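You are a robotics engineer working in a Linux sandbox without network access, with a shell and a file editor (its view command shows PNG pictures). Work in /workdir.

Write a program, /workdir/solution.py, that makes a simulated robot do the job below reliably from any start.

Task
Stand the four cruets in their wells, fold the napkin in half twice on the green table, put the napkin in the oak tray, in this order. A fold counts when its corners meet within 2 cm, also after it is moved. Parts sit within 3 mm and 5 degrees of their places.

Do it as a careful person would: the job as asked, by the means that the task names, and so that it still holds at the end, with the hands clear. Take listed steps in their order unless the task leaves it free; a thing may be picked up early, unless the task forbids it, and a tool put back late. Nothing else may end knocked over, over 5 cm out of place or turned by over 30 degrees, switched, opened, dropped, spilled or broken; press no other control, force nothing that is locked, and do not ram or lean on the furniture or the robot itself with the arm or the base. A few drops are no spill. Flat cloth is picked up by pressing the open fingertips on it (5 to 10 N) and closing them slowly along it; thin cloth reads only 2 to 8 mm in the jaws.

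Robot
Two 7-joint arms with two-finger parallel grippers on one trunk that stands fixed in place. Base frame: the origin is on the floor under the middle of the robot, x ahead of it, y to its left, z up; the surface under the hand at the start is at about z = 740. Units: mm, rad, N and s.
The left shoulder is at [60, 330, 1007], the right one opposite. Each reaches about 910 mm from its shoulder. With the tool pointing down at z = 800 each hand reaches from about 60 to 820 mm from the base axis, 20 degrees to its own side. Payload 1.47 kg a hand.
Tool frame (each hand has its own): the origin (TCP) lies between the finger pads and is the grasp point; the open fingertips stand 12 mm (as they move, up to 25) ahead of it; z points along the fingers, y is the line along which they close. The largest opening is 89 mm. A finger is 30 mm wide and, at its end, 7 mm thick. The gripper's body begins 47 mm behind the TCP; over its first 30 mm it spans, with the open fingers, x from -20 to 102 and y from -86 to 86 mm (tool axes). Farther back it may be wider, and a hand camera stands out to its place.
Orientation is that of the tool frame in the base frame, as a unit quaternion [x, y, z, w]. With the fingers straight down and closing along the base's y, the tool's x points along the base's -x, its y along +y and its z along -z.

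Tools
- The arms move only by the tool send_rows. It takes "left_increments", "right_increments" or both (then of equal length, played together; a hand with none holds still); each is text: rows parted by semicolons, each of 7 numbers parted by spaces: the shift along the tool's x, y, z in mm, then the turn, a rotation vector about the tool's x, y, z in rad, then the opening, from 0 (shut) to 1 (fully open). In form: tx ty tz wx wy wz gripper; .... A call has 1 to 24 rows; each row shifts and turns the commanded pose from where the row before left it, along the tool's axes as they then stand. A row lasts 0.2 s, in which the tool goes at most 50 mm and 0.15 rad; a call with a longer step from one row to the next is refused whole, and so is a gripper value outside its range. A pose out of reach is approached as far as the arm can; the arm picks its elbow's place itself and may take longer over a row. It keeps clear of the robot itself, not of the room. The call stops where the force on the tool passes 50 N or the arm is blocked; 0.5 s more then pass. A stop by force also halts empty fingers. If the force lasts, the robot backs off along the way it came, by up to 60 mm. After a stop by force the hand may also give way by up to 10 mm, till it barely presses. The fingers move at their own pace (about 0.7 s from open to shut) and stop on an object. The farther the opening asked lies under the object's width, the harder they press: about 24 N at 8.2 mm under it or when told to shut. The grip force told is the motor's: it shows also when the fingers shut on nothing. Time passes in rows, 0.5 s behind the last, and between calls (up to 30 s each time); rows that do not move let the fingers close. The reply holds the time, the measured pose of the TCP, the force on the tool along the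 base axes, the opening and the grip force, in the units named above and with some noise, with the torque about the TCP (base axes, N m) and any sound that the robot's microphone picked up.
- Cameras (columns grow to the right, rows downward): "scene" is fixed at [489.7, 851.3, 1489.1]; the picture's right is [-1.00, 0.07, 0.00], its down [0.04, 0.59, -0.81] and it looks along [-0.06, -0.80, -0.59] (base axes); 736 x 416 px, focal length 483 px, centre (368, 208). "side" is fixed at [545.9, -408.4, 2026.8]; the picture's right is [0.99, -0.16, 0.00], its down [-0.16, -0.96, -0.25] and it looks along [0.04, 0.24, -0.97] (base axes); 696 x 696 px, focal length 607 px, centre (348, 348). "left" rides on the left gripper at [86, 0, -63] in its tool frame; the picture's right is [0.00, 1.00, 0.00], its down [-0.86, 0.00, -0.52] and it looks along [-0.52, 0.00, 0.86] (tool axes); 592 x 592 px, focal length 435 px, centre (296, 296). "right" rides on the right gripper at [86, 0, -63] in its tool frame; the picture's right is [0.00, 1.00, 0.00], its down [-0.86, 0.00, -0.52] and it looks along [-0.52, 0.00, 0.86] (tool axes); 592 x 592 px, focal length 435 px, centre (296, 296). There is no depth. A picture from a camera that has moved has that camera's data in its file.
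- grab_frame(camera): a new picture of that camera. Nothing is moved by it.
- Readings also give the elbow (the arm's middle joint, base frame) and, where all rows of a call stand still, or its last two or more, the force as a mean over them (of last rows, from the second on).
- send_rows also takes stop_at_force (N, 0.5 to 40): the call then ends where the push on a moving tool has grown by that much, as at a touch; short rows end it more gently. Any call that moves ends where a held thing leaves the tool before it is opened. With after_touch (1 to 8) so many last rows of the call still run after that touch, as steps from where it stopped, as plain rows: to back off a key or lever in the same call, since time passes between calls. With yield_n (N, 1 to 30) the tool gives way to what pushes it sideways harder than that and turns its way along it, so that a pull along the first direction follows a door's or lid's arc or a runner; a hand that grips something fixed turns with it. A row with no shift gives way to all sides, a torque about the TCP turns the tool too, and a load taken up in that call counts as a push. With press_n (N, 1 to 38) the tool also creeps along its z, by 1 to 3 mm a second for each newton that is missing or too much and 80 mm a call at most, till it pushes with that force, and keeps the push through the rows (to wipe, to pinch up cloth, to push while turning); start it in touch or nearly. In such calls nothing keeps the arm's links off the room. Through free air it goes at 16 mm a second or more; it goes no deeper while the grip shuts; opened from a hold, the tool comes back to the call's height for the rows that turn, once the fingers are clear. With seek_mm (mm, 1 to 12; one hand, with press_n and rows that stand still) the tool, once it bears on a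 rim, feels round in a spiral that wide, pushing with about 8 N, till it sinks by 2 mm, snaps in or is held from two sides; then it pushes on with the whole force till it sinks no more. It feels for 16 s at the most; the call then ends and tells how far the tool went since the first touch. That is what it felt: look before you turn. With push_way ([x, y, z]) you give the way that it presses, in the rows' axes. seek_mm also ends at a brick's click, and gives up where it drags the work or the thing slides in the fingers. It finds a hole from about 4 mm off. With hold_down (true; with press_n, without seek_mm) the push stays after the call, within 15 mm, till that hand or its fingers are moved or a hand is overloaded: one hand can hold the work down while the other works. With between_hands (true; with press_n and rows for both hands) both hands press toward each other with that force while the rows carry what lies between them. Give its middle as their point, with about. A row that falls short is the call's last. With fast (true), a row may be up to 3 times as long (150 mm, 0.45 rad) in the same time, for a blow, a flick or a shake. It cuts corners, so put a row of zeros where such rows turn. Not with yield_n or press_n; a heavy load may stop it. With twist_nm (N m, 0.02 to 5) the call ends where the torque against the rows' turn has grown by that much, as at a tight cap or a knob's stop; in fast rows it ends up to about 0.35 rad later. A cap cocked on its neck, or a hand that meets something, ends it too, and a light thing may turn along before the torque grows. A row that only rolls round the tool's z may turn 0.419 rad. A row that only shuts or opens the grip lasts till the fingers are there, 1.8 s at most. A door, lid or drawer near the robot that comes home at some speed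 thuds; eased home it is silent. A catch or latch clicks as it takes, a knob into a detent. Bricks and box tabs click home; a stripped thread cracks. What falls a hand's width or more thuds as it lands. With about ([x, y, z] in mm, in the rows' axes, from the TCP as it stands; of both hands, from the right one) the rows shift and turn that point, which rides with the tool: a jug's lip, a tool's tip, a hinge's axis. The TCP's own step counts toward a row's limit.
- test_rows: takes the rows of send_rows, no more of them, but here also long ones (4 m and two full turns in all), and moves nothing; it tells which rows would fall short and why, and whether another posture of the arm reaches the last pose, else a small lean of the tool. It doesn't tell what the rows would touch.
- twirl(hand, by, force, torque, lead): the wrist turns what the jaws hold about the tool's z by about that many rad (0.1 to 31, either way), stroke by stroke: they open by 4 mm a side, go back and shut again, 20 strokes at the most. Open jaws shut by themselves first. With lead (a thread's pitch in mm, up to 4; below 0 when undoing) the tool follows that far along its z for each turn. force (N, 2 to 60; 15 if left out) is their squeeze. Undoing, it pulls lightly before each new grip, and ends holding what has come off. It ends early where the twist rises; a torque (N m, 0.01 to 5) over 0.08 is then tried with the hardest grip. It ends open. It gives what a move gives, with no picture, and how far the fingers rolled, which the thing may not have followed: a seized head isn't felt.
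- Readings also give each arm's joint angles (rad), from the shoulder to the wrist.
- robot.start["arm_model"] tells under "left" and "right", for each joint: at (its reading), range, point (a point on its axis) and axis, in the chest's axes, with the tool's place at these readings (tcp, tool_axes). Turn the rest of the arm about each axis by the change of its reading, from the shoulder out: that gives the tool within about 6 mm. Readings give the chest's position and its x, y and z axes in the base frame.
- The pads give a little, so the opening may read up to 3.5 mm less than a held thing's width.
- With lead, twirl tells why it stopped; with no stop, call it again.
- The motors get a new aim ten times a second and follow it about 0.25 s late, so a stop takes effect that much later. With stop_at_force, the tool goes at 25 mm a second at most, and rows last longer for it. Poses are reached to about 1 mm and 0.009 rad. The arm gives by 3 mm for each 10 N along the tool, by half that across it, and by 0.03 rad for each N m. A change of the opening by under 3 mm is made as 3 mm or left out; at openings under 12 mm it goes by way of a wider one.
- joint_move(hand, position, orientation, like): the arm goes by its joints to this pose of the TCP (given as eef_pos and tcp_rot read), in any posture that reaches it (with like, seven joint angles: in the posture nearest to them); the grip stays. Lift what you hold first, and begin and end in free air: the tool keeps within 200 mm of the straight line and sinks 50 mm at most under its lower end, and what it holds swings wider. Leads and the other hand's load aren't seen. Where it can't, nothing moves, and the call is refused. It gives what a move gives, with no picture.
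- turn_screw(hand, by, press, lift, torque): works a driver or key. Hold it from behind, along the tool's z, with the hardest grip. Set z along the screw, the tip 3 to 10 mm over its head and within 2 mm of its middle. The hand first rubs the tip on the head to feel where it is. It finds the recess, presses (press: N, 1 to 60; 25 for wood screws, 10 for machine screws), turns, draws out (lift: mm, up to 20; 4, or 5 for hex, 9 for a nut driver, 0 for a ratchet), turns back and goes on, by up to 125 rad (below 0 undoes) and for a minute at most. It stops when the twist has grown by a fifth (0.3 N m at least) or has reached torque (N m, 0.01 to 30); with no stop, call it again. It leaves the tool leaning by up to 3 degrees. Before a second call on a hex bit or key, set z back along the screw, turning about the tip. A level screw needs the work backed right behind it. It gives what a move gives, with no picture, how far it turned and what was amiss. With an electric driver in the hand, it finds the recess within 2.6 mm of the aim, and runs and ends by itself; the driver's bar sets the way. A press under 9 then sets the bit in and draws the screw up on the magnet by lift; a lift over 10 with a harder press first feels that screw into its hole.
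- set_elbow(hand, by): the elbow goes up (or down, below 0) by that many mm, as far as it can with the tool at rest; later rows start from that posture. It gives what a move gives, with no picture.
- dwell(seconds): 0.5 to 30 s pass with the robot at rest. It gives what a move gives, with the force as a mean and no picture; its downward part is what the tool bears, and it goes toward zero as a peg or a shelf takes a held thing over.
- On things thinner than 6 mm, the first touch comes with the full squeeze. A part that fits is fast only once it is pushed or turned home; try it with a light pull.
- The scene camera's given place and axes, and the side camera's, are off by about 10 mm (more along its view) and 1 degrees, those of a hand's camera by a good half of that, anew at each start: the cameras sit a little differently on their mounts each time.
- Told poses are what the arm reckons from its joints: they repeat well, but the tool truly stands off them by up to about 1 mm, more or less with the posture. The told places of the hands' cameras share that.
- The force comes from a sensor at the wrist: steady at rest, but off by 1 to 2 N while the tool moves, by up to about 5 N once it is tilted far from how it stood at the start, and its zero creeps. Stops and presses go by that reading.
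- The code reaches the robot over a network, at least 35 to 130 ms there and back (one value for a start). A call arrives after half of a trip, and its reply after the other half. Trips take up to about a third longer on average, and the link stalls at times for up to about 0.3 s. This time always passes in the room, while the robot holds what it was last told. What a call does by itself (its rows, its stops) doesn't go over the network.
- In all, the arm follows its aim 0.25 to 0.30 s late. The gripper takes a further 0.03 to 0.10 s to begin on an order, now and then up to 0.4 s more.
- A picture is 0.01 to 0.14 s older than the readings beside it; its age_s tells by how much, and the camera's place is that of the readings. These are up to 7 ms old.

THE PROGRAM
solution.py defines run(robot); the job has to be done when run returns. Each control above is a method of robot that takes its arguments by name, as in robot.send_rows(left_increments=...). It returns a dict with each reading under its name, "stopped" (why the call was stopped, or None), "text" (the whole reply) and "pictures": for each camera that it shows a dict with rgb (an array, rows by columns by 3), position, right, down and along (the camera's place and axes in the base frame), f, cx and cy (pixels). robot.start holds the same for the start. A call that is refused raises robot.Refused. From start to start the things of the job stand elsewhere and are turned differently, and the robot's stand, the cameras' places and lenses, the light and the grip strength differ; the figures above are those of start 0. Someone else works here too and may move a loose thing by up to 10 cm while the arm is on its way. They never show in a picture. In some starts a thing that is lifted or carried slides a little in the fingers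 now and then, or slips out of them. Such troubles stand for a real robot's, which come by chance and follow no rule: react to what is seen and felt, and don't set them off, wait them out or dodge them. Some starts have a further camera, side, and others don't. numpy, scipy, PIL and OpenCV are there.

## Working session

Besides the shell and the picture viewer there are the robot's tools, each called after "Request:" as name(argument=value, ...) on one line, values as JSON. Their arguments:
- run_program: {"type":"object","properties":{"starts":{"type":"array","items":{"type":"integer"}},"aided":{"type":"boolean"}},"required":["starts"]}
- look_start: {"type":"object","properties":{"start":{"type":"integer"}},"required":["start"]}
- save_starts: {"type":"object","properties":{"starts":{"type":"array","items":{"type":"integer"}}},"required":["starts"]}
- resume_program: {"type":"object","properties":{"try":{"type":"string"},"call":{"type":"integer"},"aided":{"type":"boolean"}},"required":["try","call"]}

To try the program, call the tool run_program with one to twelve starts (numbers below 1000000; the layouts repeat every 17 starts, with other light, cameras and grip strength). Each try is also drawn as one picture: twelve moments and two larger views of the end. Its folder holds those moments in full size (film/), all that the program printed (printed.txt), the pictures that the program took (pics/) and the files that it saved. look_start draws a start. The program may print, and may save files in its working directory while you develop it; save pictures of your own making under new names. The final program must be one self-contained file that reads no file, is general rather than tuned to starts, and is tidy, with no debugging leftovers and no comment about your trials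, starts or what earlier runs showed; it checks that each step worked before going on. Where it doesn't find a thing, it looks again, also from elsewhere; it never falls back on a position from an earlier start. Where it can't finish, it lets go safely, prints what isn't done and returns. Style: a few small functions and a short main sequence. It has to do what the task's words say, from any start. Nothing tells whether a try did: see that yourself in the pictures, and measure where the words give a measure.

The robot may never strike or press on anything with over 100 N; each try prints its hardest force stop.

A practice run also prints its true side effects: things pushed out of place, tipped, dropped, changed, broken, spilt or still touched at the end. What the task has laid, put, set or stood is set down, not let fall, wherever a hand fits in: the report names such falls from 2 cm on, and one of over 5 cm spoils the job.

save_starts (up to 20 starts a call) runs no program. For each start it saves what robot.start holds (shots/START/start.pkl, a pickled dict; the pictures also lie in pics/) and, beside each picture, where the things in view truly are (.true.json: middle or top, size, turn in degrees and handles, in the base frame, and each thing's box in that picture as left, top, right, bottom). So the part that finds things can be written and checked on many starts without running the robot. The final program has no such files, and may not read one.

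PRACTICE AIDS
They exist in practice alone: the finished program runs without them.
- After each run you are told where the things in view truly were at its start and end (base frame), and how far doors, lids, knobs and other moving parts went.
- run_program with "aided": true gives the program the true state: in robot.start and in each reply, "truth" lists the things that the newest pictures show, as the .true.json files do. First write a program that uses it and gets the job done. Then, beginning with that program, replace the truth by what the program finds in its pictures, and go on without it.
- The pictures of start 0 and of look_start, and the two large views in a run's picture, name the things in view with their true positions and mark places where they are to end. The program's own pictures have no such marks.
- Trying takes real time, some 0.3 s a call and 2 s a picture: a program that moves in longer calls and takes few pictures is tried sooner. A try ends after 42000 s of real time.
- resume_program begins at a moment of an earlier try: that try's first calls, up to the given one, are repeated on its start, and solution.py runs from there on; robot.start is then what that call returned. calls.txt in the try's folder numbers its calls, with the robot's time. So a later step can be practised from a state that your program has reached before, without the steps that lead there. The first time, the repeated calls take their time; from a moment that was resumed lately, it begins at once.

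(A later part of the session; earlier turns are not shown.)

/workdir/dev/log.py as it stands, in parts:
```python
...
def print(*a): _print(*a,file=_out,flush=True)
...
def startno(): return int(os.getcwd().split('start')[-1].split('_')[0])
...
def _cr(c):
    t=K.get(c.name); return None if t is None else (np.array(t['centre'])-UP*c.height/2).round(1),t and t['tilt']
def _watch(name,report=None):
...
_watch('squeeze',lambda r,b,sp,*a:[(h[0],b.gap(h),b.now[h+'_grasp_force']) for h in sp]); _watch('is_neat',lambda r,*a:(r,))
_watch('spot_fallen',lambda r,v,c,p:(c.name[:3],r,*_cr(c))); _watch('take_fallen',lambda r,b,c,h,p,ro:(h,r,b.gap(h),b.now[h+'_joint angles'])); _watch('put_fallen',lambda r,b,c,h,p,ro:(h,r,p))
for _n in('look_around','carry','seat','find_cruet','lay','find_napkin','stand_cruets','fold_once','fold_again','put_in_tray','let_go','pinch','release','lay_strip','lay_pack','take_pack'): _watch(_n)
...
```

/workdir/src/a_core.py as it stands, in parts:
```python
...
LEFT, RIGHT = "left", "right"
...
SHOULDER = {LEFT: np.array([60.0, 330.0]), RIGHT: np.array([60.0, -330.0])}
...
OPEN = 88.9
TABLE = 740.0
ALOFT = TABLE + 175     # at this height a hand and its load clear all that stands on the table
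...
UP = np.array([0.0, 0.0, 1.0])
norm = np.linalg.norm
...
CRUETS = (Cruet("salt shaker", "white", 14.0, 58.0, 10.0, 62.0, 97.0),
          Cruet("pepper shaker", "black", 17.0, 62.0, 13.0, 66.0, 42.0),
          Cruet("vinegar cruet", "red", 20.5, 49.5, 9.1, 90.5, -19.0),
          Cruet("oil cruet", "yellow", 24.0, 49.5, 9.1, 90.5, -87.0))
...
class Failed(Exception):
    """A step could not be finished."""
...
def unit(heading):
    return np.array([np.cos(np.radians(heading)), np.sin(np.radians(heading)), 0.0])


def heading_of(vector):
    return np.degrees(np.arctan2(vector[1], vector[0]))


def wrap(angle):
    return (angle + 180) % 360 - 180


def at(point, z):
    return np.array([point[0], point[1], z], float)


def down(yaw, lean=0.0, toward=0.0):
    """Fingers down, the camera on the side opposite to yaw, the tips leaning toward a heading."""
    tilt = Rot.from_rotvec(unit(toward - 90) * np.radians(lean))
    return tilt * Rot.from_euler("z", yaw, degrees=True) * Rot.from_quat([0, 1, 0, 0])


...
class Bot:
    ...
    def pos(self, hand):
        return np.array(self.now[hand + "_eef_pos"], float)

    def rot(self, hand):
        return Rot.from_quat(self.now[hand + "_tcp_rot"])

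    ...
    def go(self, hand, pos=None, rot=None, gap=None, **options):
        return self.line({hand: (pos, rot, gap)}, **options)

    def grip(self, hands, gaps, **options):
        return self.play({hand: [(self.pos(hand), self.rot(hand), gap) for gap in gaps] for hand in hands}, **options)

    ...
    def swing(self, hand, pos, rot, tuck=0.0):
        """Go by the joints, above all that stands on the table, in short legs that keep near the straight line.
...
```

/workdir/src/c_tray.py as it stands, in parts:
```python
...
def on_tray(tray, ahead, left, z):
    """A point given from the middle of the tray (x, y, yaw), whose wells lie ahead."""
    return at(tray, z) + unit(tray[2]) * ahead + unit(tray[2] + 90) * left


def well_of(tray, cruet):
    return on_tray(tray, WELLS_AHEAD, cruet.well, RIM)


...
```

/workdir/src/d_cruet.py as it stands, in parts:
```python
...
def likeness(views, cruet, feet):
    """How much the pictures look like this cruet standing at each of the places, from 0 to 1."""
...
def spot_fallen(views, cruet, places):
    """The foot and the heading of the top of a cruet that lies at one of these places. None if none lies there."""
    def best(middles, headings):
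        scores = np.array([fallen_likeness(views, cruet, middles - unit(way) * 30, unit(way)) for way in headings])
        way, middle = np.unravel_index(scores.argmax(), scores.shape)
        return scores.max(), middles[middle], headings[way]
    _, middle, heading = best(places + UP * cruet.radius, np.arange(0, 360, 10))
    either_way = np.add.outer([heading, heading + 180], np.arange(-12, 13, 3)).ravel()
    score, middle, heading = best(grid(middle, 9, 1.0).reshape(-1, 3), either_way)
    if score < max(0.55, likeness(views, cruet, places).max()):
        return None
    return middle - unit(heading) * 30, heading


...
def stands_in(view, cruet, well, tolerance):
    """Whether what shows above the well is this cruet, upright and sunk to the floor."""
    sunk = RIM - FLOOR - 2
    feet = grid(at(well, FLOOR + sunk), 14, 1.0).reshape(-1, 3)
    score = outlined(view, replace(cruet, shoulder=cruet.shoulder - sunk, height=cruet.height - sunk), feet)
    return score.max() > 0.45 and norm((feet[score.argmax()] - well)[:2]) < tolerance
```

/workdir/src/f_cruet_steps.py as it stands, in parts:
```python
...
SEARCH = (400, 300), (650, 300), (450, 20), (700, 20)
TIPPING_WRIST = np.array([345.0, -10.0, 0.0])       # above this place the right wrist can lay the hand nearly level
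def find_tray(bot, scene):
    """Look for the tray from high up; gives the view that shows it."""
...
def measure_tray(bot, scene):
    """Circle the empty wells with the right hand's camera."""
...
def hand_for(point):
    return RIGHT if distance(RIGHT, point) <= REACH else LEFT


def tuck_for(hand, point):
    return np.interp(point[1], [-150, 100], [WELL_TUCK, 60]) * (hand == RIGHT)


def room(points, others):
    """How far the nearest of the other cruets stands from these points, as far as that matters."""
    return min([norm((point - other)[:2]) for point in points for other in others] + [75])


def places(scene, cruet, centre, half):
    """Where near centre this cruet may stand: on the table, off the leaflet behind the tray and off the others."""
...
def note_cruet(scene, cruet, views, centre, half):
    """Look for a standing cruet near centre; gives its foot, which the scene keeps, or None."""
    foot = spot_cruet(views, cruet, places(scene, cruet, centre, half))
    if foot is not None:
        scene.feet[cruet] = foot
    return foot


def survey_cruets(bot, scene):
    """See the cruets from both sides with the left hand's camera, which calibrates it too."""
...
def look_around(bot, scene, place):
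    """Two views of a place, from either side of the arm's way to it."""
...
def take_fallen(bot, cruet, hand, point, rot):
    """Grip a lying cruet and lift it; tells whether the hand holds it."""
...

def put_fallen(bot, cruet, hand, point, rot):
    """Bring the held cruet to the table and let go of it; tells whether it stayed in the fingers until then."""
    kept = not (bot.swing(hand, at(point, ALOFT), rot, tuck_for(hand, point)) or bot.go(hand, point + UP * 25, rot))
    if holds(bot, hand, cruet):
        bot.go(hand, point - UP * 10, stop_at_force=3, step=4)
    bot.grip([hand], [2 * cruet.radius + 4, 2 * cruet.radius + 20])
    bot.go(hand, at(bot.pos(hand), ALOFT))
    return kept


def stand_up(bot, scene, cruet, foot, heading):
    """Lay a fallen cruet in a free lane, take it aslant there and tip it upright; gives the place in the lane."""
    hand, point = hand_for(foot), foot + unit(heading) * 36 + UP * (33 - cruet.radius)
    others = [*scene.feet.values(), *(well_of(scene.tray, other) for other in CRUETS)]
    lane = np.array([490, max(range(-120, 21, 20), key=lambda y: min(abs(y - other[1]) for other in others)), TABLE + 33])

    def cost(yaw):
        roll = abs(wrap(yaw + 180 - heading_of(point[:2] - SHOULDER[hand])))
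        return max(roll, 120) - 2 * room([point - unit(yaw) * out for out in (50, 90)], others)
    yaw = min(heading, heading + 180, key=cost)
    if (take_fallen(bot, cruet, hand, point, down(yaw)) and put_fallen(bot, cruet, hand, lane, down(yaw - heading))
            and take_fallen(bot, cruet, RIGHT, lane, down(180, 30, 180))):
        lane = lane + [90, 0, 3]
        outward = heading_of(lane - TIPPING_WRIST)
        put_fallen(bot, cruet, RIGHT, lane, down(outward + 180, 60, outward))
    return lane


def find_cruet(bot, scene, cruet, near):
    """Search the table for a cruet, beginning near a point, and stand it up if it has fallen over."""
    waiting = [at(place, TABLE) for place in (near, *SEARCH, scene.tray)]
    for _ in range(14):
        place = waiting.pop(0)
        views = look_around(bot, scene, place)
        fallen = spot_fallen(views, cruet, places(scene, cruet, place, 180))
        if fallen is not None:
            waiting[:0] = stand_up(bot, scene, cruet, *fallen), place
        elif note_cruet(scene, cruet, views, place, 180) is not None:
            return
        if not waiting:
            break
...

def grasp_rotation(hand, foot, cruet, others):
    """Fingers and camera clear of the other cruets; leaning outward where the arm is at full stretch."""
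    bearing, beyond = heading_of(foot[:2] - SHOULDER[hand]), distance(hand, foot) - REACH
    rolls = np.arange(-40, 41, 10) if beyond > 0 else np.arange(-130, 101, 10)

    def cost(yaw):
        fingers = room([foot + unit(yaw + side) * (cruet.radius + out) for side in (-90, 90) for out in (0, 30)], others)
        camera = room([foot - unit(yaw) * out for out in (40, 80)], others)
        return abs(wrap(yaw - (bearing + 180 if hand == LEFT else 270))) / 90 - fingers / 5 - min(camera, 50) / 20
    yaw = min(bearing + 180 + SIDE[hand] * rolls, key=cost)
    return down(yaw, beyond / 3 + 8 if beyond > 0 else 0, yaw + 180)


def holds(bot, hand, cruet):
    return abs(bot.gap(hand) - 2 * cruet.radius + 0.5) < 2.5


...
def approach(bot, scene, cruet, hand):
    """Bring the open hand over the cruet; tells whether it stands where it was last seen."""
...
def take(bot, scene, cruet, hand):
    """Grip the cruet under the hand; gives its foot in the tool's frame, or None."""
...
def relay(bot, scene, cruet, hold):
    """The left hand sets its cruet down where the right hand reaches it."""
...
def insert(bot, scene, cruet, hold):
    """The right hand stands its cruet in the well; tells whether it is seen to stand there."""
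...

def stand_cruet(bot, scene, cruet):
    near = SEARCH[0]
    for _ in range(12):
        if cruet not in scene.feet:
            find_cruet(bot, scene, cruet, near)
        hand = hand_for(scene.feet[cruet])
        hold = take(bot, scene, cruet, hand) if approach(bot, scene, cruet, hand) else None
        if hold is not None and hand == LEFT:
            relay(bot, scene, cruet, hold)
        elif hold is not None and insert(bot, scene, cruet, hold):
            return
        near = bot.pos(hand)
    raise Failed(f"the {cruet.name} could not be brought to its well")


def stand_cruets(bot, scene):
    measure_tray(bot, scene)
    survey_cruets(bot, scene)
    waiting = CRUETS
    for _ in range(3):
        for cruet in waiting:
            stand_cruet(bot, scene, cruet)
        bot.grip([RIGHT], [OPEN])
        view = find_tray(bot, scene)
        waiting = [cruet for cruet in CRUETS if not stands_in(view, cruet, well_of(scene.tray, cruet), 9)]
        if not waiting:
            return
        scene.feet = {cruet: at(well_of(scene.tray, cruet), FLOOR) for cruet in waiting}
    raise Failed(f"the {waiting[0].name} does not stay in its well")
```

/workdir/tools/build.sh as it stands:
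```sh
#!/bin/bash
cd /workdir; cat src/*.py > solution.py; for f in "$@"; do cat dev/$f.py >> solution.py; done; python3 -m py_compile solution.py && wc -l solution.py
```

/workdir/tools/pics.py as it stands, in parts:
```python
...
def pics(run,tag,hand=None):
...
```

```bash
cd /workdir; python3 - <<'E'
p='src/f_cruet_steps.py'
s=open(p).read()
a=s.index("def put_fallen"); b=s.index("def grasp_rotation")
new='''def put_fallen(bot, cruet, hand, point, rot):
    """Bring the held cruet to the table and let go of it; gives the place."""
    if not bot.swing(hand, at(point, ALOFT), rot, tuck_for(hand, point)):
        bot.go(hand, point + UP * 25, rot)
    if holds(bot, hand, cruet):
        bot.go(hand, point - UP * 10, stop_at_force=3, step=4)
    bot.grip([hand], [2 * cruet.radius + 4, 2 * cruet.radius + 20])
    bot.go(hand, at(bot.pos(hand), ALOFT))
    return bot.pos(hand)


def stand_up(bot, scene, cruet, point, heading):
    """Lay a fallen cruet in a free lane, its top ahead; or, where it lies so, take it aslant and tip it upright.

    Gives the place to look for it afterwards."""
    others = [*scene.feet.values(), *(well_of(scene.tray, other) for other in CRUETS)]
    lane = at([490, max(range(-120, 21, 20), key=lambda y: min(abs(y - other[1]) for other in others))], point[2])

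    def cost(yaw):
        roll = abs(wrap(yaw + 180 - heading_of(point[:2] - SHOULDER[hand_for(point)])))
        return max(roll, 120) - 2 * room([point - unit(yaw) * out for out in (50, 90)], others)
    if norm(point - lane) < 30 and abs(wrap(heading)) < 15:
        hand, taken, goal = RIGHT, down(heading + 180, 30, heading + 180), lane + [90, 0, 3]
        outward = heading_of(goal - TIPPING_WRIST)
        put = down(outward + 180, 60, outward)
    else:
        yaw = min(heading, heading + 180, key=cost)
        hand, taken, goal, put = hand_for(point), down(yaw), lane, down(yaw - heading)
    return put_fallen(bot, cruet, hand, goal, put) if take_fallen(bot, cruet, hand, point, taken) else point


def find_cruet(bot, scene, cruet, near):
    """Search the table for a cruet, beginning near a point, and stand it up if it has fallen over.

    Tells whether it stands. One that lies hard by the others has to wait until they are gone."""
    waiting = [at(place, TABLE) for place in (near, *SEARCH, scene.tray)]
    for _ in range(14):
        place = waiting.pop(0)
        views = look_around(bot, scene, place)
        foot, heading = spot_fallen(views, cruet, places(scene, cruet, place, 180))
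        if foot is not None:
            point = at(foot + unit(heading) * 36, TABLE + 33)
            if room([point], scene.feet.values()) < cruet.radius + 45:
                break
            waiting[:0] = at(stand_up(bot, scene, cruet, point, heading), TABLE), place
        elif note_cruet(scene, cruet, views, place, 180) is not None:
            return True
        if not waiting:
            break
    return False


'''
s=s[:a]+new+s[b:]
a=s.index("def stand_cruet(bot")
s=s[:a]+'''def stand_cruet(bot, scene, cruet):
    near = SEARCH[0]
    for _ in range(8):
        if cruet not in scene.feet and not find_cruet(bot, scene, cruet, near):
            return
        hand = hand_for(scene.feet[cruet])
        hold = take(bot, scene, cruet, hand) if approach(bot, scene, cruet, hand) else None
        if hold is not None and hand == LEFT:
            relay(bot, scene, cruet, hold)
        elif hold is not None and insert(bot, scene, cruet, hold):
            return
        near = bot.pos(hand)


def stand_cruets(bot, scene):
    measure_tray(bot, scene)
    survey_cruets(bot, scene)
    waiting = CRUETS
    for _ in range(3):
        for cruet in waiting:
            stand_cruet(bot, scene, cruet)
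        bot.grip([RIGHT], [OPEN])
        view = find_tray(bot, scene)
        waiting = [cruet for cruet in CRUETS if not stands_in(view, cruet, well_of(scene.tray, cruet), 9)]
        if not waiting:
            return
    raise Failed(f"the {waiting[0].name} could not be stood in its well")
'''
open(p,'w').write(s)
p='src/d_cruet.py'
s=open(p).read()
s=s.replace('''"""The foot and the heading of the top of a cruet that lies at one of these places. None if none lies there."""''','''"""The foot (None if there is none) and the heading of the top of a cruet that lies at one of these places."""''')
s=s.replace('''    if score < max(0.55, likeness(views, cruet, places).max()):
        return None
    return middle - unit(heading) * 30, heading
''','''    lies = score > max(0.55, likeness(views, cruet, places).max())
    return middle - unit(heading) * 30 if lies else None, heading
''')
open(p,'w').write(s)
E
grep -n "SEARCH" src/*.py
```

```text
src/f_cruet_steps.py:9:SEARCH = (400, 300), (650, 300), (450, 20), (700, 20)
src/f_cruet_steps.py:148:    waiting = [at(place, TABLE) for place in (near, *SEARCH, scene.tray)]
src/f_cruet_steps.py:320:    near = SEARCH[0]
```

```bash
cd /workdir; python3 - <<'E'
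p='src/f_cruet_steps.py'
s=open(p).read()
a=s.index("def stand_cruet(bot")
s=s[:a]+'''def stand_cruet(bot, scene, cruet, near):
    """Bring a cruet to its well, looking for it near a point if need be; gives the place where it was left."""
    for _ in range(8):
        if cruet not in scene.feet and not find_cruet(bot, scene, cruet, near):
            break
        hand = hand_for(scene.feet[cruet])
        hold = take(bot, scene, cruet, hand) if approach(bot, scene, cruet, hand) else None
        if hold is not None and hand == LEFT:
            relay(bot, scene, cruet, hold)
        elif hold is not None and insert(bot, scene, cruet, hold):
            return bot.pos(hand)
        near = bot.pos(hand)
    return near


def stand_cruets(bot, scene):
    measure_tray(bot, scene)
    survey_cruets(bot, scene)
    waiting = dict.fromkeys(CRUETS, SEARCH[0])
    for _ in range(3):
        left_at = {cruet: stand_cruet(bot, scene, cruet, near) for cruet, near in waiting.items()}
        bot.grip([RIGHT], [OPEN])
        view = find_tray(bot, scene)
        waiting = {cruet: left_at.get(cruet, scene.tray) for cruet in CRUETS
                   if not stands_in(view, cruet, well_of(scene.tray, cruet), 9)}
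        if not waiting:
            return
    raise Failed(f"the {next(iter(waiting)).name} could not be stood in its well")
'''
open(p,'w').write(s)
p='dev/log.py'
s=open(p).read()
s=s.replace("_watch('spot_fallen',lambda r,v,c,p:(c.name[:3],r,*_cr(c)))","_watch('spot_fallen',lambda r,v,c,p:(c.name[:3],None if r[0] is None else r,*_cr(c)))")
open(p,'w').write(s)
E
cat > dev/e16.py <<'E'


def _topple(bot,scene,c,rng):
    hand=RIGHT
    for _ in range(3):
        if c not in scene.feet: find_cruet(bot,scene,c,bot.pos(hand))
        hand = hand_for(scene.feet[c])
        hold = take(bot, scene, c, hand) if approach(bot, scene, c, hand) else None
        if hold is not None: break
    far=rng.random()<.4 or bot.pos(hand)[1]>scene.tray[1]+660 or bot.pos(hand)[0]>690 or bot.pos(hand)[0]<scene.tray[0]-120
    goal=on_tray(scene.tray,rng.uniform(-90,60),rng.uniform(250,400) if hand==RIGHT else 480,790) if far else bot.pos(hand)
    bot.go(hand,at(bot.pos(hand),ALOFT if far else 810))
    if far: bot.go(hand,at(goal,ALOFT))
    toward=heading_of(bot.rot(hand).apply([1,0,0]))+rng.uniform(-50,50)
    bot.go(hand,None,Rot.from_rotvec(unit(toward-90)*np.radians(50))*bot.rot(hand)); bot.go(hand,at(goal,800))
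    bot.grip([hand],[OPEN]*4); place=bot.pos(hand); bot.go(hand,at(place,ALOFT)); bot.go(hand,None,down(heading_of(-bot.rot(hand).apply([1,0,0]))))
    print('TOPPLED',c.name); return place
_sc=stand_cruet; _seen=set(); _rng=np.random.default_rng(startno())
def stand_cruet(bot,scene,c,near):
    if c not in _seen:
        _seen.add(c); near=_topple(bot,scene,c,_rng)
    r=_sc(bot,scene,c,near); print('LEFT AT',c.name,r); return r
_si=stands_in; _lied=[]
def stands_in(view,c,well,tol):
    r=_si(view,c,well,tol)
    if tol>8 and c==CRUETS[startno()%4] and not _lied: _lied.append(1); print('LIE',c.name,r); return False
    return r
STEPS=STEPS[:1]
E
tools/build.sh log e16
```

```text
1212 solution.py
```

Request:
run_program(starts=[3279,3282,3283,3284,3286,3289], aided=true)

```text
start 3279: the program ran to its end; ended at 1015 s after 599 calls; force stops 0; side effects: none; picture: runs/024_start3279/film.png
truly, at the start (base frame, mm): salt shaker middle [736.0, 235.0, 771.0], turned -85.0 degrees; pepper shaker middle [496.0, 252.0, 773.0], turned -148.0 degrees; vinegar cruet middle [276.0, 271.0, 785.0], turned 28.0 degrees; oil cruet middle [433.0, 206.0, 785.0], turned -1.0 degrees; napkin middle [419.0, -33.0, 741.0], its own corners [[617.0, -167.0, 741.0], [552.0, 164.0, 741.0], [223.0, 98.0, 741.0], [283.0, -227.0, 741.0]], 100% lying open; green table top [595.0, -83.0, 740.0], turned 90.0 degrees; oak tray top [374.0, -380.0, 748.0], turned 90.0 degrees; oak tray middle [410.0, -380.0, 752.0], turned -90.0 degrees
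truly, at the end (base frame, mm): salt shaker middle [529.0, -282.0, 779.0], turned 121.0 degrees; pepper shaker middle [528.0, -338.0, 781.0], turned -14.0 degrees; vinegar cruet middle [527.0, -400.0, 793.0], turned -151.0 degrees; oil cruet middle [526.0, -467.0, 793.0], turned 102.0 degrees; napkin middle [419.0, -32.0, 741.0], its own corners [[616.0, -166.0, 741.0], [552.0, 164.0, 741.0], [222.0, 99.0, 741.0], [284.0, -227.0, 741.0]], 100% lying open; green table top [595.0, -83.0, 740.0], turned 90.0 degrees; oak tray top [372.0, -379.0, 748.0], turned 90.0 degrees; oak tray middle [408.0, -380.0, 752.0], turned -90.0 degrees; tray leaflet middle [796.0, -339.0, 873.0], turned -75.0 degrees

start 3282: the program ran to its end; ended at 812 s after 486 calls; force stops 0; side effects: none; picture: runs/024_start3282/film.png
truly, at the start (base frame, mm): salt shaker middle [371.0, 152.0, 771.0], turned -142.0 degrees; pepper shaker middle [664.0, 115.0, 773.0], turned 132.0 degrees; vinegar cruet middle [674.0, 187.0, 785.0], turned 78.0 degrees; oil cruet middle [439.0, 161.0, 785.0], turned 8.0 degrees; napkin middle [467.0, -134.0, 741.0], its own corners [[650.0, -287.0, 741.0], [619.0, 48.0, 741.0], [284.0, 17.0, 741.0], [312.0, -313.0, 741.0]], 100% lying open; green table top [645.0, -183.0, 740.0], turned 90.0 degrees; oak tray top [424.0, -480.0, 748.0], turned 90.0 degrees; oak tray middle [460.0, -480.0, 752.0], turned -90.0 degrees
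truly, at the end (base frame, mm): salt shaker middle [580.0, -382.0, 779.0], turned -133.0 degrees; pepper shaker middle [581.0, -437.0, 781.0], turned 71.0 degrees; vinegar cruet middle [581.0, -497.0, 793.0], turned 33.0 degrees; oil cruet middle [581.0, -565.0, 793.0], turned 82.0 degrees; napkin middle [468.0, -133.0, 741.0], its own corners [[650.0, -287.0, 741.0], [620.0, 50.0, 741.0], [285.0, 18.0, 741.0], [313.0, -313.0, 741.0]], 100% lying open; green table top [645.0, -183.0, 740.0], turned 90.0 degrees; oak tray top [424.0, -479.0, 748.0], turned 90.0 degrees; oak tray middle [460.0, -479.0, 752.0], turned -90.0 degrees; tray leaflet middle [832.0, -409.0, 873.0], turned -76.0 degrees

start 3283: the program ran to its end; ended at 1050 s after 627 calls; force stops 0; side effects: none; picture: runs/024_start3283/film.png
truly, at the start (base frame, mm): salt shaker middle [296.0, 328.0, 771.0], turned -48.0 degrees; pepper shaker middle [296.0, 390.0, 773.0], turned -177.0 degrees; vinegar cruet middle [480.0, 376.0, 785.0], turned 64.0 degrees; oil cruet middle [706.0, 302.0, 785.0], turned 84.0 degrees; napkin middle [445.0, 82.0, 741.0], its own corners [[636.0, -60.0, 741.0], [586.0, 273.0, 741.0], [254.0, 222.0, 741.0], [300.0, -105.0, 741.0]], 100% lying open; green table top [595.0, 17.0, 740.0], turned 90.0 degrees; oak tray top [374.0, -280.0, 748.0], turned 90.0 degrees; oak tray middle [410.0, -280.0, 752.0], turned -90.0 degrees; tray leaflet middle [816.0, -183.0, 873.0], turned -99.0 degrees
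truly, at the end (base frame, mm): salt shaker middle [536.0, -183.0, 779.0], turned -98.0 degrees; pepper shaker middle [540.0, -241.0, 781.0], turned -119.0 degrees; vinegar cruet middle [542.0, -301.0, 793.0], turned -141.0 degrees; oil cruet middle [548.0, -391.0, 790.0], turned -31.0 degrees; napkin middle [444.0, 83.0, 740.0], its own corners [[636.0, -60.0, 741.0], [586.0, 274.0, 741.0], [253.0, 223.0, 741.0], [301.0, -106.0, 741.0]], 100% lying open; green table top [595.0, 17.0, 740.0], turned 90.0 degrees; oak tray top [385.0, -288.0, 748.0], turned 92.0 degrees; oak tray middle [421.0, -287.0, 752.0], turned -88.0 degrees; tray leaflet middle [816.0, -183.0, 873.0], turned -99.0 degrees

start 3284: the program ran to its end; ended at 712 s after 434 calls; force stops 0; side effects: none; picture: runs/024_start3284/film.png
truly, at the start (base frame, mm): salt shaker middle [350.0, 285.0, 771.0], turned 160.0 degrees; pepper shaker middle [638.0, 226.0, 773.0], turned -82.0 degrees; vinegar cruet middle [701.0, 211.0, 785.0], turned -20.0 degrees; oil cruet middle [471.0, 261.0, 785.0], turned -67.0 degrees; napkin middle [494.0, -27.0, 741.0], its own corners [[690.0, -162.0, 741.0], [627.0, 168.0, 741.0], [298.0, 106.0, 741.0], [356.0, -219.0, 741.0]], 100% lying open; green table top [695.0, -83.0, 740.0], turned 90.0 degrees; oak tray top [474.0, -380.0, 748.0], turned 90.0 degrees; oak tray middle [510.0, -380.0, 752.0], turned -90.0 degrees
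truly, at the end (base frame, mm): salt shaker middle [631.0, -285.0, 779.0], turned 13.0 degrees; pepper shaker middle [631.0, -338.0, 781.0], turned -105.0 degrees; vinegar cruet middle [631.0, -401.0, 793.0], turned 167.0 degrees; oil cruet middle [631.0, -467.0, 793.0], turned 127.0 degrees; napkin middle [493.0, -25.0, 741.0], its own corners [[690.0, -160.0, 741.0], [626.0, 172.0, 741.0], [296.0, 107.0, 741.0], [357.0, -219.0, 741.0]], 100% lying open; green table top [695.0, -83.0, 740.0], turned 90.0 degrees; oak tray top [475.0, -381.0, 748.0], turned 90.0 degrees; oak tray middle [511.0, -381.0, 752.0], turned -90.0 degrees; tray leaflet middle [867.0, -306.0, 873.0], turned -92.0 degrees

start 3286: the program ran to its end; ended at 812 s after 473 calls; force stops 0; side effects: none; picture: runs/024_start3286/film.png
truly, at the start (base frame, mm): salt shaker middle [573.0, 268.0, 771.0], turned 22.0 degrees; pepper shaker middle [443.0, 366.0, 773.0], turned 58.0 degrees; vinegar cruet middle [382.0, 187.0, 785.0], turned 175.0 degrees; oil cruet middle [310.0, 232.0, 785.0], turned -35.0 degrees; napkin middle [445.0, -18.0, 741.0], its own corners [[636.0, -160.0, 741.0], [586.0, 173.0, 741.0], [254.0, 122.0, 741.0], [300.0, -205.0, 741.0]], 100% lying open; green table top [595.0, -83.0, 740.0], turned 90.0 degrees; oak tray top [374.0, -380.0, 748.0], turned 90.0 degrees; oak tray middle [410.0, -380.0, 752.0], turned -90.0 degrees; tray leaflet middle [770.0, -246.0, 873.0], turned -98.0 degrees
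truly, at the end (base frame, mm): salt shaker middle [530.0, -282.0, 779.0], turned 58.0 degrees; pepper shaker middle [532.0, -338.0, 781.0], turned -61.0 degrees; vinegar cruet middle [531.0, -397.0, 793.0], turned -170.0 degrees; oil cruet middle [531.0, -466.0, 793.0], turned 59.0 degrees; napkin middle [445.0, -18.0, 741.0], its own corners [[636.0, -160.0, 741.0], [586.0, 173.0, 741.0], [254.0, 122.0, 741.0], [300.0, -206.0, 741.0]], 100% lying open; green table top [595.0, -83.0, 740.0], turned 90.0 degrees; oak tray top [374.0, -380.0, 748.0], turned 90.0 degrees; oak tray middle [410.0, -380.0, 752.0], turned -90.0 degrees; tray leaflet middle [770.0, -246.0, 873.0], turned -98.0 degrees

start 3289: the program ran to its end; ended at 890 s after 479 calls; force stops 0; side effects: none; picture: runs/024_start3289/film.png
truly, at the start (base frame, mm): salt shaker middle [315.0, 330.0, 771.0], turned -113.0 degrees; pepper shaker middle [484.0, 406.0, 773.0], turned 5.0 degrees; vinegar cruet middle [437.0, 273.0, 785.0], turned 61.0 degrees; oil cruet middle [549.0, 379.0, 785.0], turned -164.0 degrees; napkin middle [428.0, 4.0, 741.0], its own corners [[613.0, -146.0, 741.0], [577.0, 188.0, 741.0], [243.0, 152.0, 741.0], [275.0, -177.0, 741.0]], 100% lying open; green table top [595.0, -33.0, 740.0], turned 90.0 degrees; oak tray top [374.0, -330.0, 748.0], turned 90.0 degrees; oak tray middle [410.0, -330.0, 752.0], turned -90.0 degrees; tray leaflet middle [802.0, -276.0, 873.0], turned -79.0 degrees
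truly, at the end (base frame, mm): salt shaker middle [530.0, -231.0, 779.0], turned 148.0 degrees; pepper shaker middle [530.0, -287.0, 781.0], turned 60.0 degrees; vinegar cruet middle [530.0, -348.0, 793.0], turned 123.0 degrees; oil cruet middle [530.0, -415.0, 793.0], turned 5.0 degrees; napkin middle [428.0, 5.0, 741.0], its own corners [[613.0, -146.0, 741.0], [577.0, 190.0, 741.0], [243.0, 152.0, 741.0], [276.0, -177.0, 741.0]], 100% lying open; green table top [595.0, -33.0, 740.0], turned 90.0 degrees; oak tray top [374.0, -330.0, 748.0], turned 90.0 degrees; oak tray middle [410.0, -330.0, 752.0], turned -90.0 degrees; tray leaflet middle [802.0, -276.0, 873.0], turned -79.0 degrees
```

```bash
cd /workdir; for d in runs/024_*; do echo "== $d"; grep -E "TOPP|  #|False|Trace|Error|insert|LIE|Stopped|The cruets" $d/log.txt | grep -v REFUSED | cut -c1-120 | tr '\n' ';' | cut -c1-1700; echo; done
```

```text
== runs/024_start3279
TOPPLED salt shaker;  # 138 276.1 ['take_fallen:sal'] ['stopped in row 5 (right hand): the held thing left the tool; the commanded pose is n;138 t276 take_fallen right False 0.0 [1.662, 0.391, -1.134, 2.019, 0.426, 0.988, 0.312];238 t463 insert sal True [  0.   1. -16.] 0;TOPPLED pepper shaker;325 t611 insert pep True [  0.   1. -16.] 0;TOPPLED vinegar cruet;431 t778 sink False hold [ 1.   3.3 49.6] z 16.4 xy [ 0.7 -0.2] el [199.2, -233.1, 1252.0];441 t789 insert vin True [ -1.   -1.  -16.2] 0;TOPPLED oil cruet;548 t954 insert oil True [ -1.    0.  -16.2] 0;LIE oil cruet True;568 t980 secure False 47.3 0.0 [ 529.7 -466.3  824.5] [ 529.  -467.   747.8] 0;571 t983 insert oil False [  0.    0.  -16.2] 0;594 t1009 insert oil True [ -2.    0.  -16.2] 0;The cruets stand in their wells and the folded napkin lies in the tray.;

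== runs/024_start3282
TOPPLED salt shaker;  # 77 137.5 ['take_fallen:sal'] ['heard: thud', 'stopped in row 5 (right hand): the held thing left the tool; the comma;77 t138 take_fallen right False 0.0 [1.138, 0.815, -1.138, 1.47, 0.689, 1.848, -0.106];129 t215 insert sal True [  0.   0. -16.] 0;TOPPLED pepper shaker;  # 194 348.4 ['put_fallen:pep'] ['heard: thud', 'stopped (right hand): the held thing left the tool; the commanded pose;  # 225 406.4 ['take_fallen:pep'] ['stopped in row 5 (right hand): the held thing left the tool; the commanded pose is n;225 t406 take_fallen right False 0.0 [1.145, 0.834, -1.127, 1.532, 0.73, 1.789, -0.093];278 t485 insert pep True [  0.   0. -16.] 0;  # 289 499.6 ['stand_cruets'] ['stopped in row 4 (left hand): the held thing left the tool; the commanded pose is now t;TOPPLED vinegar cruet;361 t614 insert vin True [  0.    0.  -16.2] 0;TOPPLED oil cruet;449 t763 insert oil True [  1.    2.  -16.2] 0;LIE vinegar cruet True;482 t808 insert vin True [  1.    1.  -16.2] 0;The cruets stand in their wells and the folded napkin lies in the tray.;

== runs/024_start3283
TOPPLED salt shaker;120 t188 insert sal True [  0.   1. -16.] 0;TOPPLED pepper shaker;214 t349 insert pep True [  1.  -1. -16.] 0;TOPPLED vinegar cruet;302 t496 insert vin True [  1.    0.  -16.2] 0;TOPPLED oil cruet;392 t649 insert oil True [  0.    0.  -16.2] 0;LIE oil cruet True;412 t676 secure False 46.8 27.1 [ 541.3 -351.   822.3] [ 540.  -369.   772.8] 0;415 t680 insert oil False [ 1.5 -1.1  8.8] 0;418 t682 approach oil right False None [ 539.  -368.   747.8] 0;446 t722 sink False hold [-1.1  2.4 56.6] z 9.1 xy [ 0.4 -0.5] el [200.9, -222.0, 1246.2];453 t731 sink False hold [-1.1  2.3 56.4] z 8.6 xy [ 0.8 -1.2] el [202.1, -226.0, 1247.0];462 t741 insert oil True [  4.  -21.2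 -19.2] 61;466 t745 stands_in oil False;  # 474 762.7 ['take_fallen:oil'] ['stopped in row 2 (right hand): the force on the tool changed by as much as was asked;476 t765 take_fallen right False 67.6 [1.131, 0.475, -1.377, 2.025, 0.534, 1.084, 1.002];  # 485 782.8 ['take_fallen:oil'] ['stopped in row 1 (right hand): the force on the tool changed by as much as was asked;487 t785 take_fallen right False 67.6 [1.119, 0.466, -1.358, 2.035, 0.531, 1.065, 0.899];  # 496 805.0 ['take_fallen:oil'] ['stopped in row 2 (right hand): the force on the tool changed by as much as was asked;498 t807 take_fallen right False 67.6 [1.141, 0.466, -1.375, 2.028, 0.52, 1.077, 0.977];  # 507 825.5 ['take_fallen:oil'] ['stopped in row 1 (right hand): the force on the tool changed by as much as was asked;509 t828 take_fallen right False 67.6 [1.141, 0.475, -1.379, 2.032, 0.513, 1.063, 0.925];  # 518 848.6 ['take_fallen:oil'] ['stopped in row 3 (right hand): the force on the tool changed by as much as was asked;520 t851 ta

== runs/024_start3284
TOPPLED salt shaker;116 t188 insert sal True [  0.   1. -16.] 0;TOPPLED pepper shaker;203 t328 insert pep True [  0.   1. -16.] 0;TOPPLED vinegar cruet;294 t487 insert vin True [  1.   -1.  -16.2] 0;TOPPLED oil cruet;384 t638 insert oil True [  1.    1.  -16.2] 0;LIE salt shaker True;413 t681 sink False hold [-2.5 -3.5 54.6] z 12.2 xy [0.3 0.4] el [243.1, -178.2, 1184.9];420 t690 sink False hold [-2.5 -3.5 52.9] z 13.8 xy [1.1 0.1] el [243.9, -180.1, 1187.1];  # 428 706.8 ['sink'] ['the right tool went since the first touch: [-4.3, -4.7, -16.0]', 'stopped in row 3 (right hand);431 t709 insert sal True [  0.  -1. -16.] 0;The cruets stand in their wells and the folded napkin lies in the tray.;

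== runs/024_start3286
TOPPLED salt shaker;  # 56 92.0 ['take_fallen:sal'] ['heard: thud', 'stopped in row 5 (left hand): the held thing left the tool; the command;56 t92 take_fallen left False 0.0 [0.171, 0.155, 0.037, 2.007, -0.007, 0.976, -0.26];126 t210 insert sal True [  0.   1. -16.] 0;  # 136 224.2 ['stand_cruets'] ['heard: thud', 'stopped in row 4 (left hand): the held thing left the tool; the commande;TOPPLED pepper shaker;226 t384 insert pep True [  2.  -1. -16.] 0;TOPPLED vinegar cruet;312 t529 insert vin True [  0.    0.  -16.2] 0;TOPPLED oil cruet;402 t679 insert oil True [  1.    1.  -16.2] 0;LIE vinegar cruet True;469 t808 insert vin True [  1.    2.  -16.2] 0;The cruets stand in their wells and the folded napkin lies in the tray.;

== runs/024_start3289
  # 40 61.1 ['stand_cruets'] ['left hand out of reach, approached as far as the arm can: row 4 (row 4: joint 4 at its en;TOPPLED salt shaker;120 t190 insert sal True [  0.   2. -16.] 0;TOPPLED pepper shaker;210 t355 insert pep True [  0.   1. -16.] 0;TOPPLED vinegar cruet;303 t515 insert vin True [  0.    0.  -16.2] 0;TOPPLED oil cruet;390 t670 insert oil True [  0.    2.  -16.2] 0;LIE pepper shaker True;437 t783 approach pep right False None [ 530. -287.  748.] 0;The cruets stand in their wells and the folded napkin lies in the tray.;
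```

```bash
cd /workdir; d=runs/024_start3283; awk '$1>=392 && $1<=470' $d/log.txt | grep -v "^  #" | cut -c1-170 | head -40; cat tools/pics.py | head -30; ls $d/pics | tail -60 | tr '\n' ' '
```

```text
392 t649 stands_in oil
392 t649 insert oil True [  0.    0.  -16.2] 0
396 t653 find_tray [ 410.7 -280.2   -0.1] [ 0.7 -0.2 -0.1]
396 t653 stands_in sal True
396 t653 stands_in pep True
396 t653 stands_in vin True
396 t653 stands_in oil True
401 t658 spot_fallen oil None [ 530.  -367.   747.8] 0
404 t666 approach oil right True [ 530.8 -364.   748. ] [ 530.  -367.   747.8] 0
410 t675 take oil right [  7.3 -10.9  50. ] 46.8 [-9.5 24.8]
412 t676 secure False 46.8 27.1 [ 541.3 -351.   822.3] [ 540.  -369.   772.8] 0
415 t680 set_down [ 530.8 -343.   748. ]
415 t680 insert oil False [ 1.5 -1.1  8.8] 0
418 t682 approach oil right False None [ 539.  -368.   747.8] 0
425 t689 spot_fallen oil None [ 539.  -368.   747.8] 0
428 t698 approach oil right True [ 538.8 -368.1  748. ] [ 539.  -368.   747.8] 0
434 t705 take oil right [-1.1  2.6 50.8] 47.6 [ 2. -3.]
436 t706 secure True
439 t711 secure True
446 t722 sink False hold [-1.1  2.4 56.6] z 9.1 xy [ 0.4 -0.5] el [200.9, -222.0, 1246.2]
453 t731 sink False hold [-1.1  2.3 56.4] z 8.6 xy [ 0.8 -1.2] el [202.1, -226.0, 1247.0]
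459 t738 sink True hold [-1.1  2.6 63.4] z 2.0 xy [-0.1  0.3] el [199.2, -228.1, 1250.1]
462 t741 stands_in oil
462 t741 insert oil True [  4.  -21.2 -19.2] 61
466 t745 find_tray [ 421.9 -287.2    2.5] [ 0.9 -0.2  0.5]
466 t745 stands_in sal True
466 t745 stands_in pep True
466 t745 stands_in vin True
466 t745 stands_in oil False
import json,glob,sys
def pics(run,tag,hand=None):
    out=[]
    for d in sorted(glob.glob(f'/workdir/runs/{run}')):
        try: M=json.load(open(d+'/meta.json'))
        except Exception: continue
        F={h:sorted(glob.glob(f'{d}/pics/*_{h}.png'),key=lambda f:int(f.split('/')[-1].split('_')[0]))[1:] for h in('left','right','scene')}
        for m in M:
            if not F[m['hand']]: continue
            m['file']=F[m['hand']].pop(0); m['dir']=d
            if m['tag'].startswith(tag) and hand in(None,m['hand']): out.append(m)
    return out
if __name__=='__main__':
    print(' '.join(m['file'].replace('/workdir/','') for m in pics(*sys.argv[1:])))
516_right.json 516_right.png 518_right.json 518_right.png 521_right.json 521_right.png 530_right.json 530_right.png 533_right.json 533_right.png 541_right.json 541_right.png 544_right.json 544_right.png 553_right.json 553_right.png 556_right.json 556_right.png 564_right.json 564_right.png 567_right.json 567_right.png 576_right.json 576_right.png 579_right.json 579_right.png 587_right.json 587_right.png 590_right.json 590_right.png 599_right.json 599_right.png 602_right.json 602_right.png 610_right.json 610_right.png 613_right.json 613_right.png 622_right.json 622_right.png 625_right.json 625_right.png 633_right.json 633_right.png 636_right.json 636_right.png 644_right.json 644_right.png 648_right.json 648_right.png 656_right.json 656_right.png 659_right.json 659_right.png 667_right.json 667_right.png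 670_right.json 670_right.png 680_right.json 680_right.png 
```

```bash
cd /workdir; cat tools/mont.py; python3 - <<'E'
import sys; sys.path.insert(0,'tools')
from pics import pics
ms=[m for m in pics('024_start3283','') if 400<=m['call']<=466]
for m in ms: print(m['call'],m['tag'],m['file'].split('/')[-1])
E
```

```text
import sys,cv2,numpy as np
out=sys.argv[1]; cols=int(sys.argv[2]); w=int(sys.argv[3]); fs=sys.argv[4:]
ims=[]
for f in fs:
    im=cv2.imread(f)
    if im is None: continue
    im=cv2.resize(im,(w,int(im.shape[0]*w/im.shape[1])),interpolation=cv2.INTER_AREA if w<im.shape[1] else cv2.INTER_CUBIC)
    cv2.putText(im,f[-28:],(4,14),0,0.45,(0,255,255),1)
    ims.append(im)
h=max(i.shape[0] for i in ims)
ims=[np.pad(i,((0,h-i.shape[0]),(0,0),(0,0))) for i in ims]
while len(ims)%cols: ims.append(np.zeros_like(ims[0]))
cv2.imwrite(out,np.vstack([np.hstack(ims[i:i+cols]) for i in range(0,len(ims),cols)]))
401 stand_cruets/find_cruet:oil/look_around 449_right.png
404 stand_cruets/approach:oil 452_right.png
407 stand_cruets/take:oil 455_right.png
410 stand_cruets/take:oil 458_right.png
412 stand_cruets/insert:oil/carry:oil/secure:oil 460_right.png
418 stand_cruets/approach:oil 467_right.png
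422 stand_cruets/find_cruet:oil/look_around 471_right.png
425 stand_cruets/find_cruet:oil/look_around 474_right.png
428 stand_cruets/approach:oil 477_right.png
431 stand_cruets/take:oil 480_right.png
434 stand_cruets/take:oil 483_right.png
436 stand_cruets/insert:oil/carry:oil/secure:oil 485_right.png
439 stand_cruets/insert:oil/carry:oil/secure:oil 488_right.png
442 stand_cruets/insert:oil/seat:oil 491_right.png
449 stand_cruets/insert:oil/seat:oil 499_right.png
456 stand_cruets/insert:oil/seat:oil 506_right.png
462 stand_cruets/insert:oil 512_right.png
466 stand_cruets/find_tray 516_right.png
```

```bash
cd /workdir; p=runs/024_start3283/pics; python3 tools/mont.py /tmp/m.png 4 400 $p/452_right.png $p/455_right.png $p/458_right.png $p/460_right.png $p/491_right.png $p/499_right.png $p/506_right.png $p/512_right.png
```

```text
(no output)
```

View /tmp/m.png

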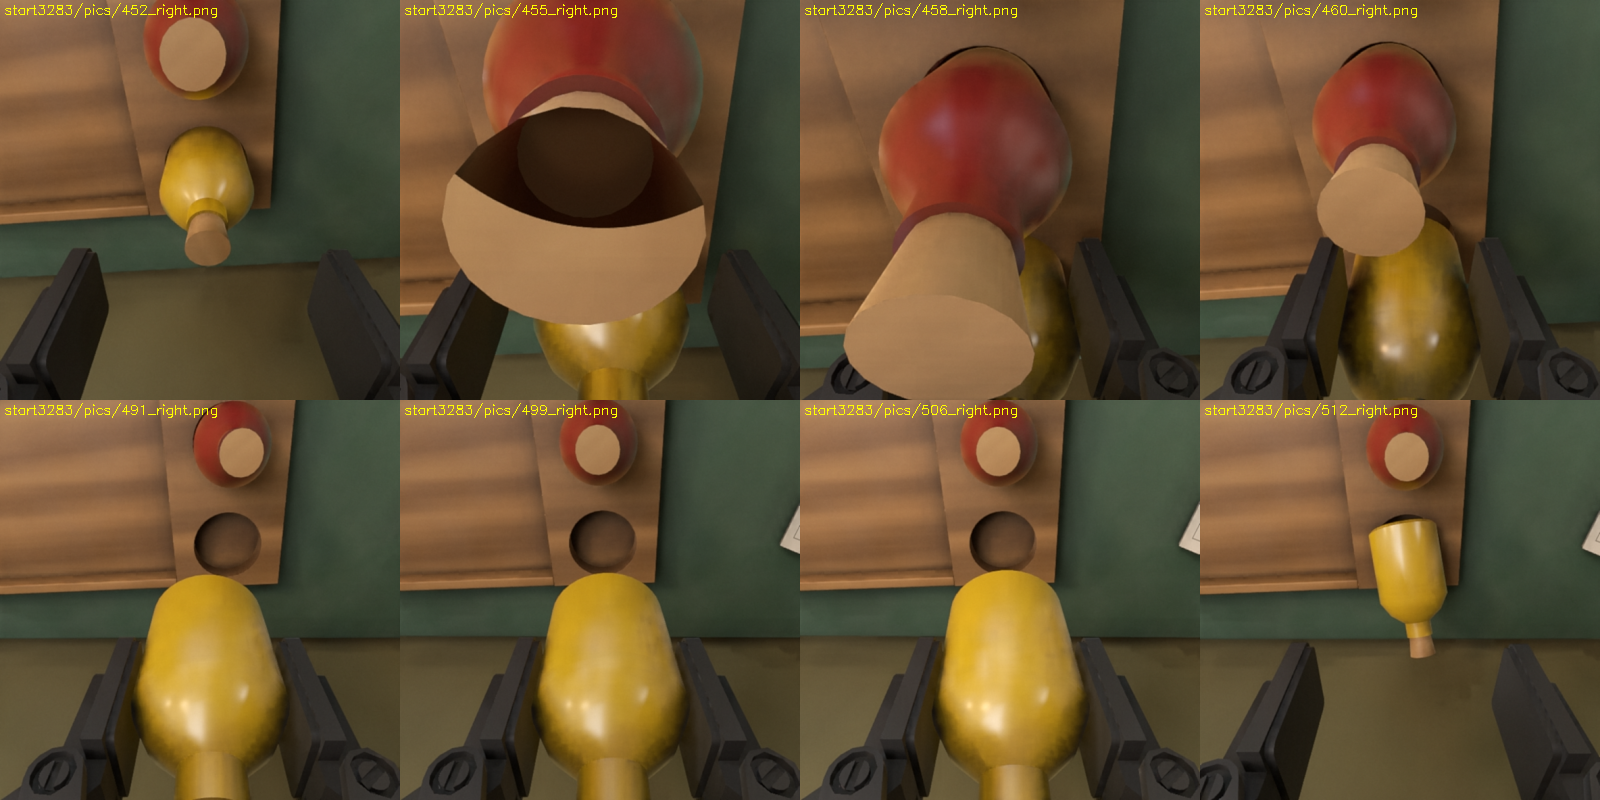

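```bash
cd /workdir; python3 - <<'E'
import sys,numpy as np; sys.path.insert(0,'tools')
from pics import pics
for m in pics('024_start3283',''):
    if 428<=m['call']<=466:
        t=[t for t in m['truth'] if t['name']=='oil cruet']
        print(m['call'],m['tag'][-22:],m['pos'],t and (t[0]['centre'],t[0]['tilt']))
# tilt statistics at all seat looks in the runs so far
import collections
rows=[]
for run in ('019_*','021_*','023_*','024_*'):
    for m in pics(run,''):
        if '/seat:' in m['tag'] and m['tag'].split('/')[-1].startswith('seat'):
            n=m['tag'][-3:]
            t=[t for t in m['truth'] or [] if t['name'].startswith(n) and 'centre' in t]
            if t: rows.append((t[0]['tilt'],m['dir'][-13:],m['call'],n,np.round(np.subtract(t[0]['centre'],m['pos']),1).tolist()))
print(len(rows),collections.Counter(r[0] for r in rows))
for r in sorted(rows)[::-1][:14]: print(r)
E
grep -E "^(44[2-9]|45[0-9]|46[01]) " runs/024_start3283/all.txt | cut -c1-130
```

```text
428 nd_cruets/approach:oil [538.7, -369.8, 870.4] ([539.0, -368.0, 793.0], 0)
431 stand_cruets/take:oil [539.1, -368.0, 797.5] ([539.0, -368.0, 793.0], 0)
434 stand_cruets/take:oil [545.7, -370.7, 798.8] ([546.0, -369.0, 793.0], 0)
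436 l/carry:oil/secure:oil [546.2, -370.4, 823.4] ([546.0, -369.0, 818.0], 0)
439 l/carry:oil/secure:oil [530.1, -21.7, 913.5] ([530.0, -20.0, 908.0], 0)
442 ts/insert:oil/seat:oil [527.8, -367.9, 915.0] ([528.0, -366.0, 910.0], 0)
449 ts/insert:oil/seat:oil [546.3, -368.9, 914.7] ([546.0, -368.0, 910.0], 3)
456 ts/insert:oil/seat:oil [546.4, -368.0, 916.3] ([547.0, -367.0, 911.0], 6)
462 tand_cruets/insert:oil [542.1, -366.4, 915.0] ([548.0, -391.0, 790.0], 61)
466 stand_cruets/find_tray [496.4, -180.8, 1079.8] ([548.0, -391.0, 790.0], 61)
117 Counter({0: 83, 1: 26, 2: 4, 179: 1, 180: 1, 3: 1, 6: 1})
(180, '023_start3279', 180, 'sal', [0.0, 3.6, -23.5])
(179, '023_start3279', 173, 'sal', [0.4, 2.4, -19.2])
(6, '024_start3283', 456, 'oil', [0.6, 1.0, -5.3])
(3, '024_start3283', 449, 'oil', [-0.3, 0.9, -4.7])
(2, '024_start3279', 434, 'vin', [0.5, 0.2, -4.8])
(2, '024_start3279', 427, 'vin', [-0.1, -0.1, -4.6])
(2, '023_start3270', 277, 'vin', [0.2, -0.3, -3.6])
(2, '019_start3189', 53, 'sal', [-0.1, -2.5, -19.5])
(1, '024_start3289', 384, 'oil', [0.0, -1.6, -3.0])
(1, '024_start3286', 396, 'oil', [-1.3, 0.4, -5.5])
(1, '024_start3286', 306, 'vin', [-1.0, 0.2, -3.9])
(1, '024_start3286', 220, 'pep', [-0.7, -1.4, -18.3])
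(1, '024_start3286', 120, 'sal', [0.2, -1.1, -18.7])
(1, '024_start3284', 416, 'sal', [0.0, -1.7, -19.4])
443 716.1 ['sink'] send_rows r [543.7, -367.5, 833.5] F [0.8, 0.3, -0.5] gap 47.6 27.9 el [190, -224, 1252] q [1.0, 0.5, -1.1, 2.1
444 716.9 ['sink'] send_rows r [543.5, -366.5, 835.7] F [1.1, 0.1, -0.6] gap 47.6 27.7 el [189, -224, 1254] q [1.0, 0.5, -1.1, 2.1
445 719.3 ['sink'] send_rows r [542.9, -367.0, 814.9] F [0.9, -0.1, -0.8] gap 47.6 27.5 el [198, -221, 1246] q [0.9, 0.5, -1.1, 2.
446 721.5 ['sink'] send_rows r [543.8, -367.7, 813.7] F [-0.1, -1.3, 6.8] gap 47.2 27.0 el [200, -222, 1246] q [0.9, 0.5, -1.0, 2.
447 722.8 ['seat:oil'] send_rows r [542.4, -366.0, 911.2] F [1.4, -0.1, -0.5] gap 47.2 27.9 el [153, -249, 1278] q [1.1, 0.3, -1.3
448 723.6 ['seat:oil'] send_rows r [546.3, -368.9, 914.7] F [1.2, -0.1, -0.6] gap 47.2 27.4 el [157, -248, 1277] q [1.1, 0.4, -1.3
450 725.8 ['sink'] send_rows r [543.8, -366.7, 834.6] F [0.7, 0.0, -0.8] gap 47.2 27.2 el [190, -226, 1254] q [1.0, 0.5, -1.1, 2.1
451 726.6 ['sink'] send_rows r [542.4, -367.4, 834.9] F [1.0, 0.3, -0.8] gap 47.2 27.4 el [188, -228, 1254] q [1.0, 0.5, -1.1, 2.1
452 729.0 ['sink'] send_rows r [543.0, -367.3, 814.0] F [0.9, 0.3, -1.1] gap 47.2 27.8 el [198, -224, 1247] q [0.9, 0.5, -1.0, 2.1
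453 731.2 ['sink'] send_rows r [544.0, -368.5, 813.0] F [-0.2, -0.9, 7.2] gap 47.2 27.5 el [202, -226, 1247] q [0.9, 0.5, -1.0, 2.
454 732.5 ['seat:oil'] send_rows r [542.5, -367.6, 910.2] F [1.2, 0.3, -0.9] gap 47.2 27.1 el [154, -252, 1278] q [1.1, 0.3, -1.3,
455 733.3 ['seat:oil'] send_rows r [546.4, -368.0, 916.3] F [1.1, 0.1, -1.2] gap 47.2 27.1 el [154, -254, 1278] q [1.1, 0.3, -1.3,
457 734.7 ['sink'] send_rows r [542.8, -367.5, 840.7] F [1.2, 0.3, -0.9] gap 47.2 27.2 el [184, -233, 1259] q [1.0, 0.5, -1.1, 2.1
458 735.5 ['sink'] send_rows r [544.1, -366.1, 841.6] F [0.9, 0.1, -0.8] gap 47.2 27.0 el [186, -233, 1259] q [1.0, 0.5, -1.1, 2.1
459 738.5 ['sink'] send_rows r [543.4, -366.4, 813.4] F [1.1, 0.1, 1.0] gap 47.2 27.5 el [199, -228, 1250] q [0.9, 0.5, -1.0, 2.1,
460 739.5 ['insert:oil'] send_rows r [542.4, -366.1, 813.4] F [0.9, 0.0, 0.9] gap 63.6 0.0 el [199, -228, 1250] q [0.9, 0.5, -1.0,
461 740.7 ['insert:oil'] send_rows r [542.1, -366.4, 915.0] F [1.2, 0.5, 1.2] gap 63.6 0.1 el [149, -260, 1281] q [1.1, 0.3, -1.3,
```

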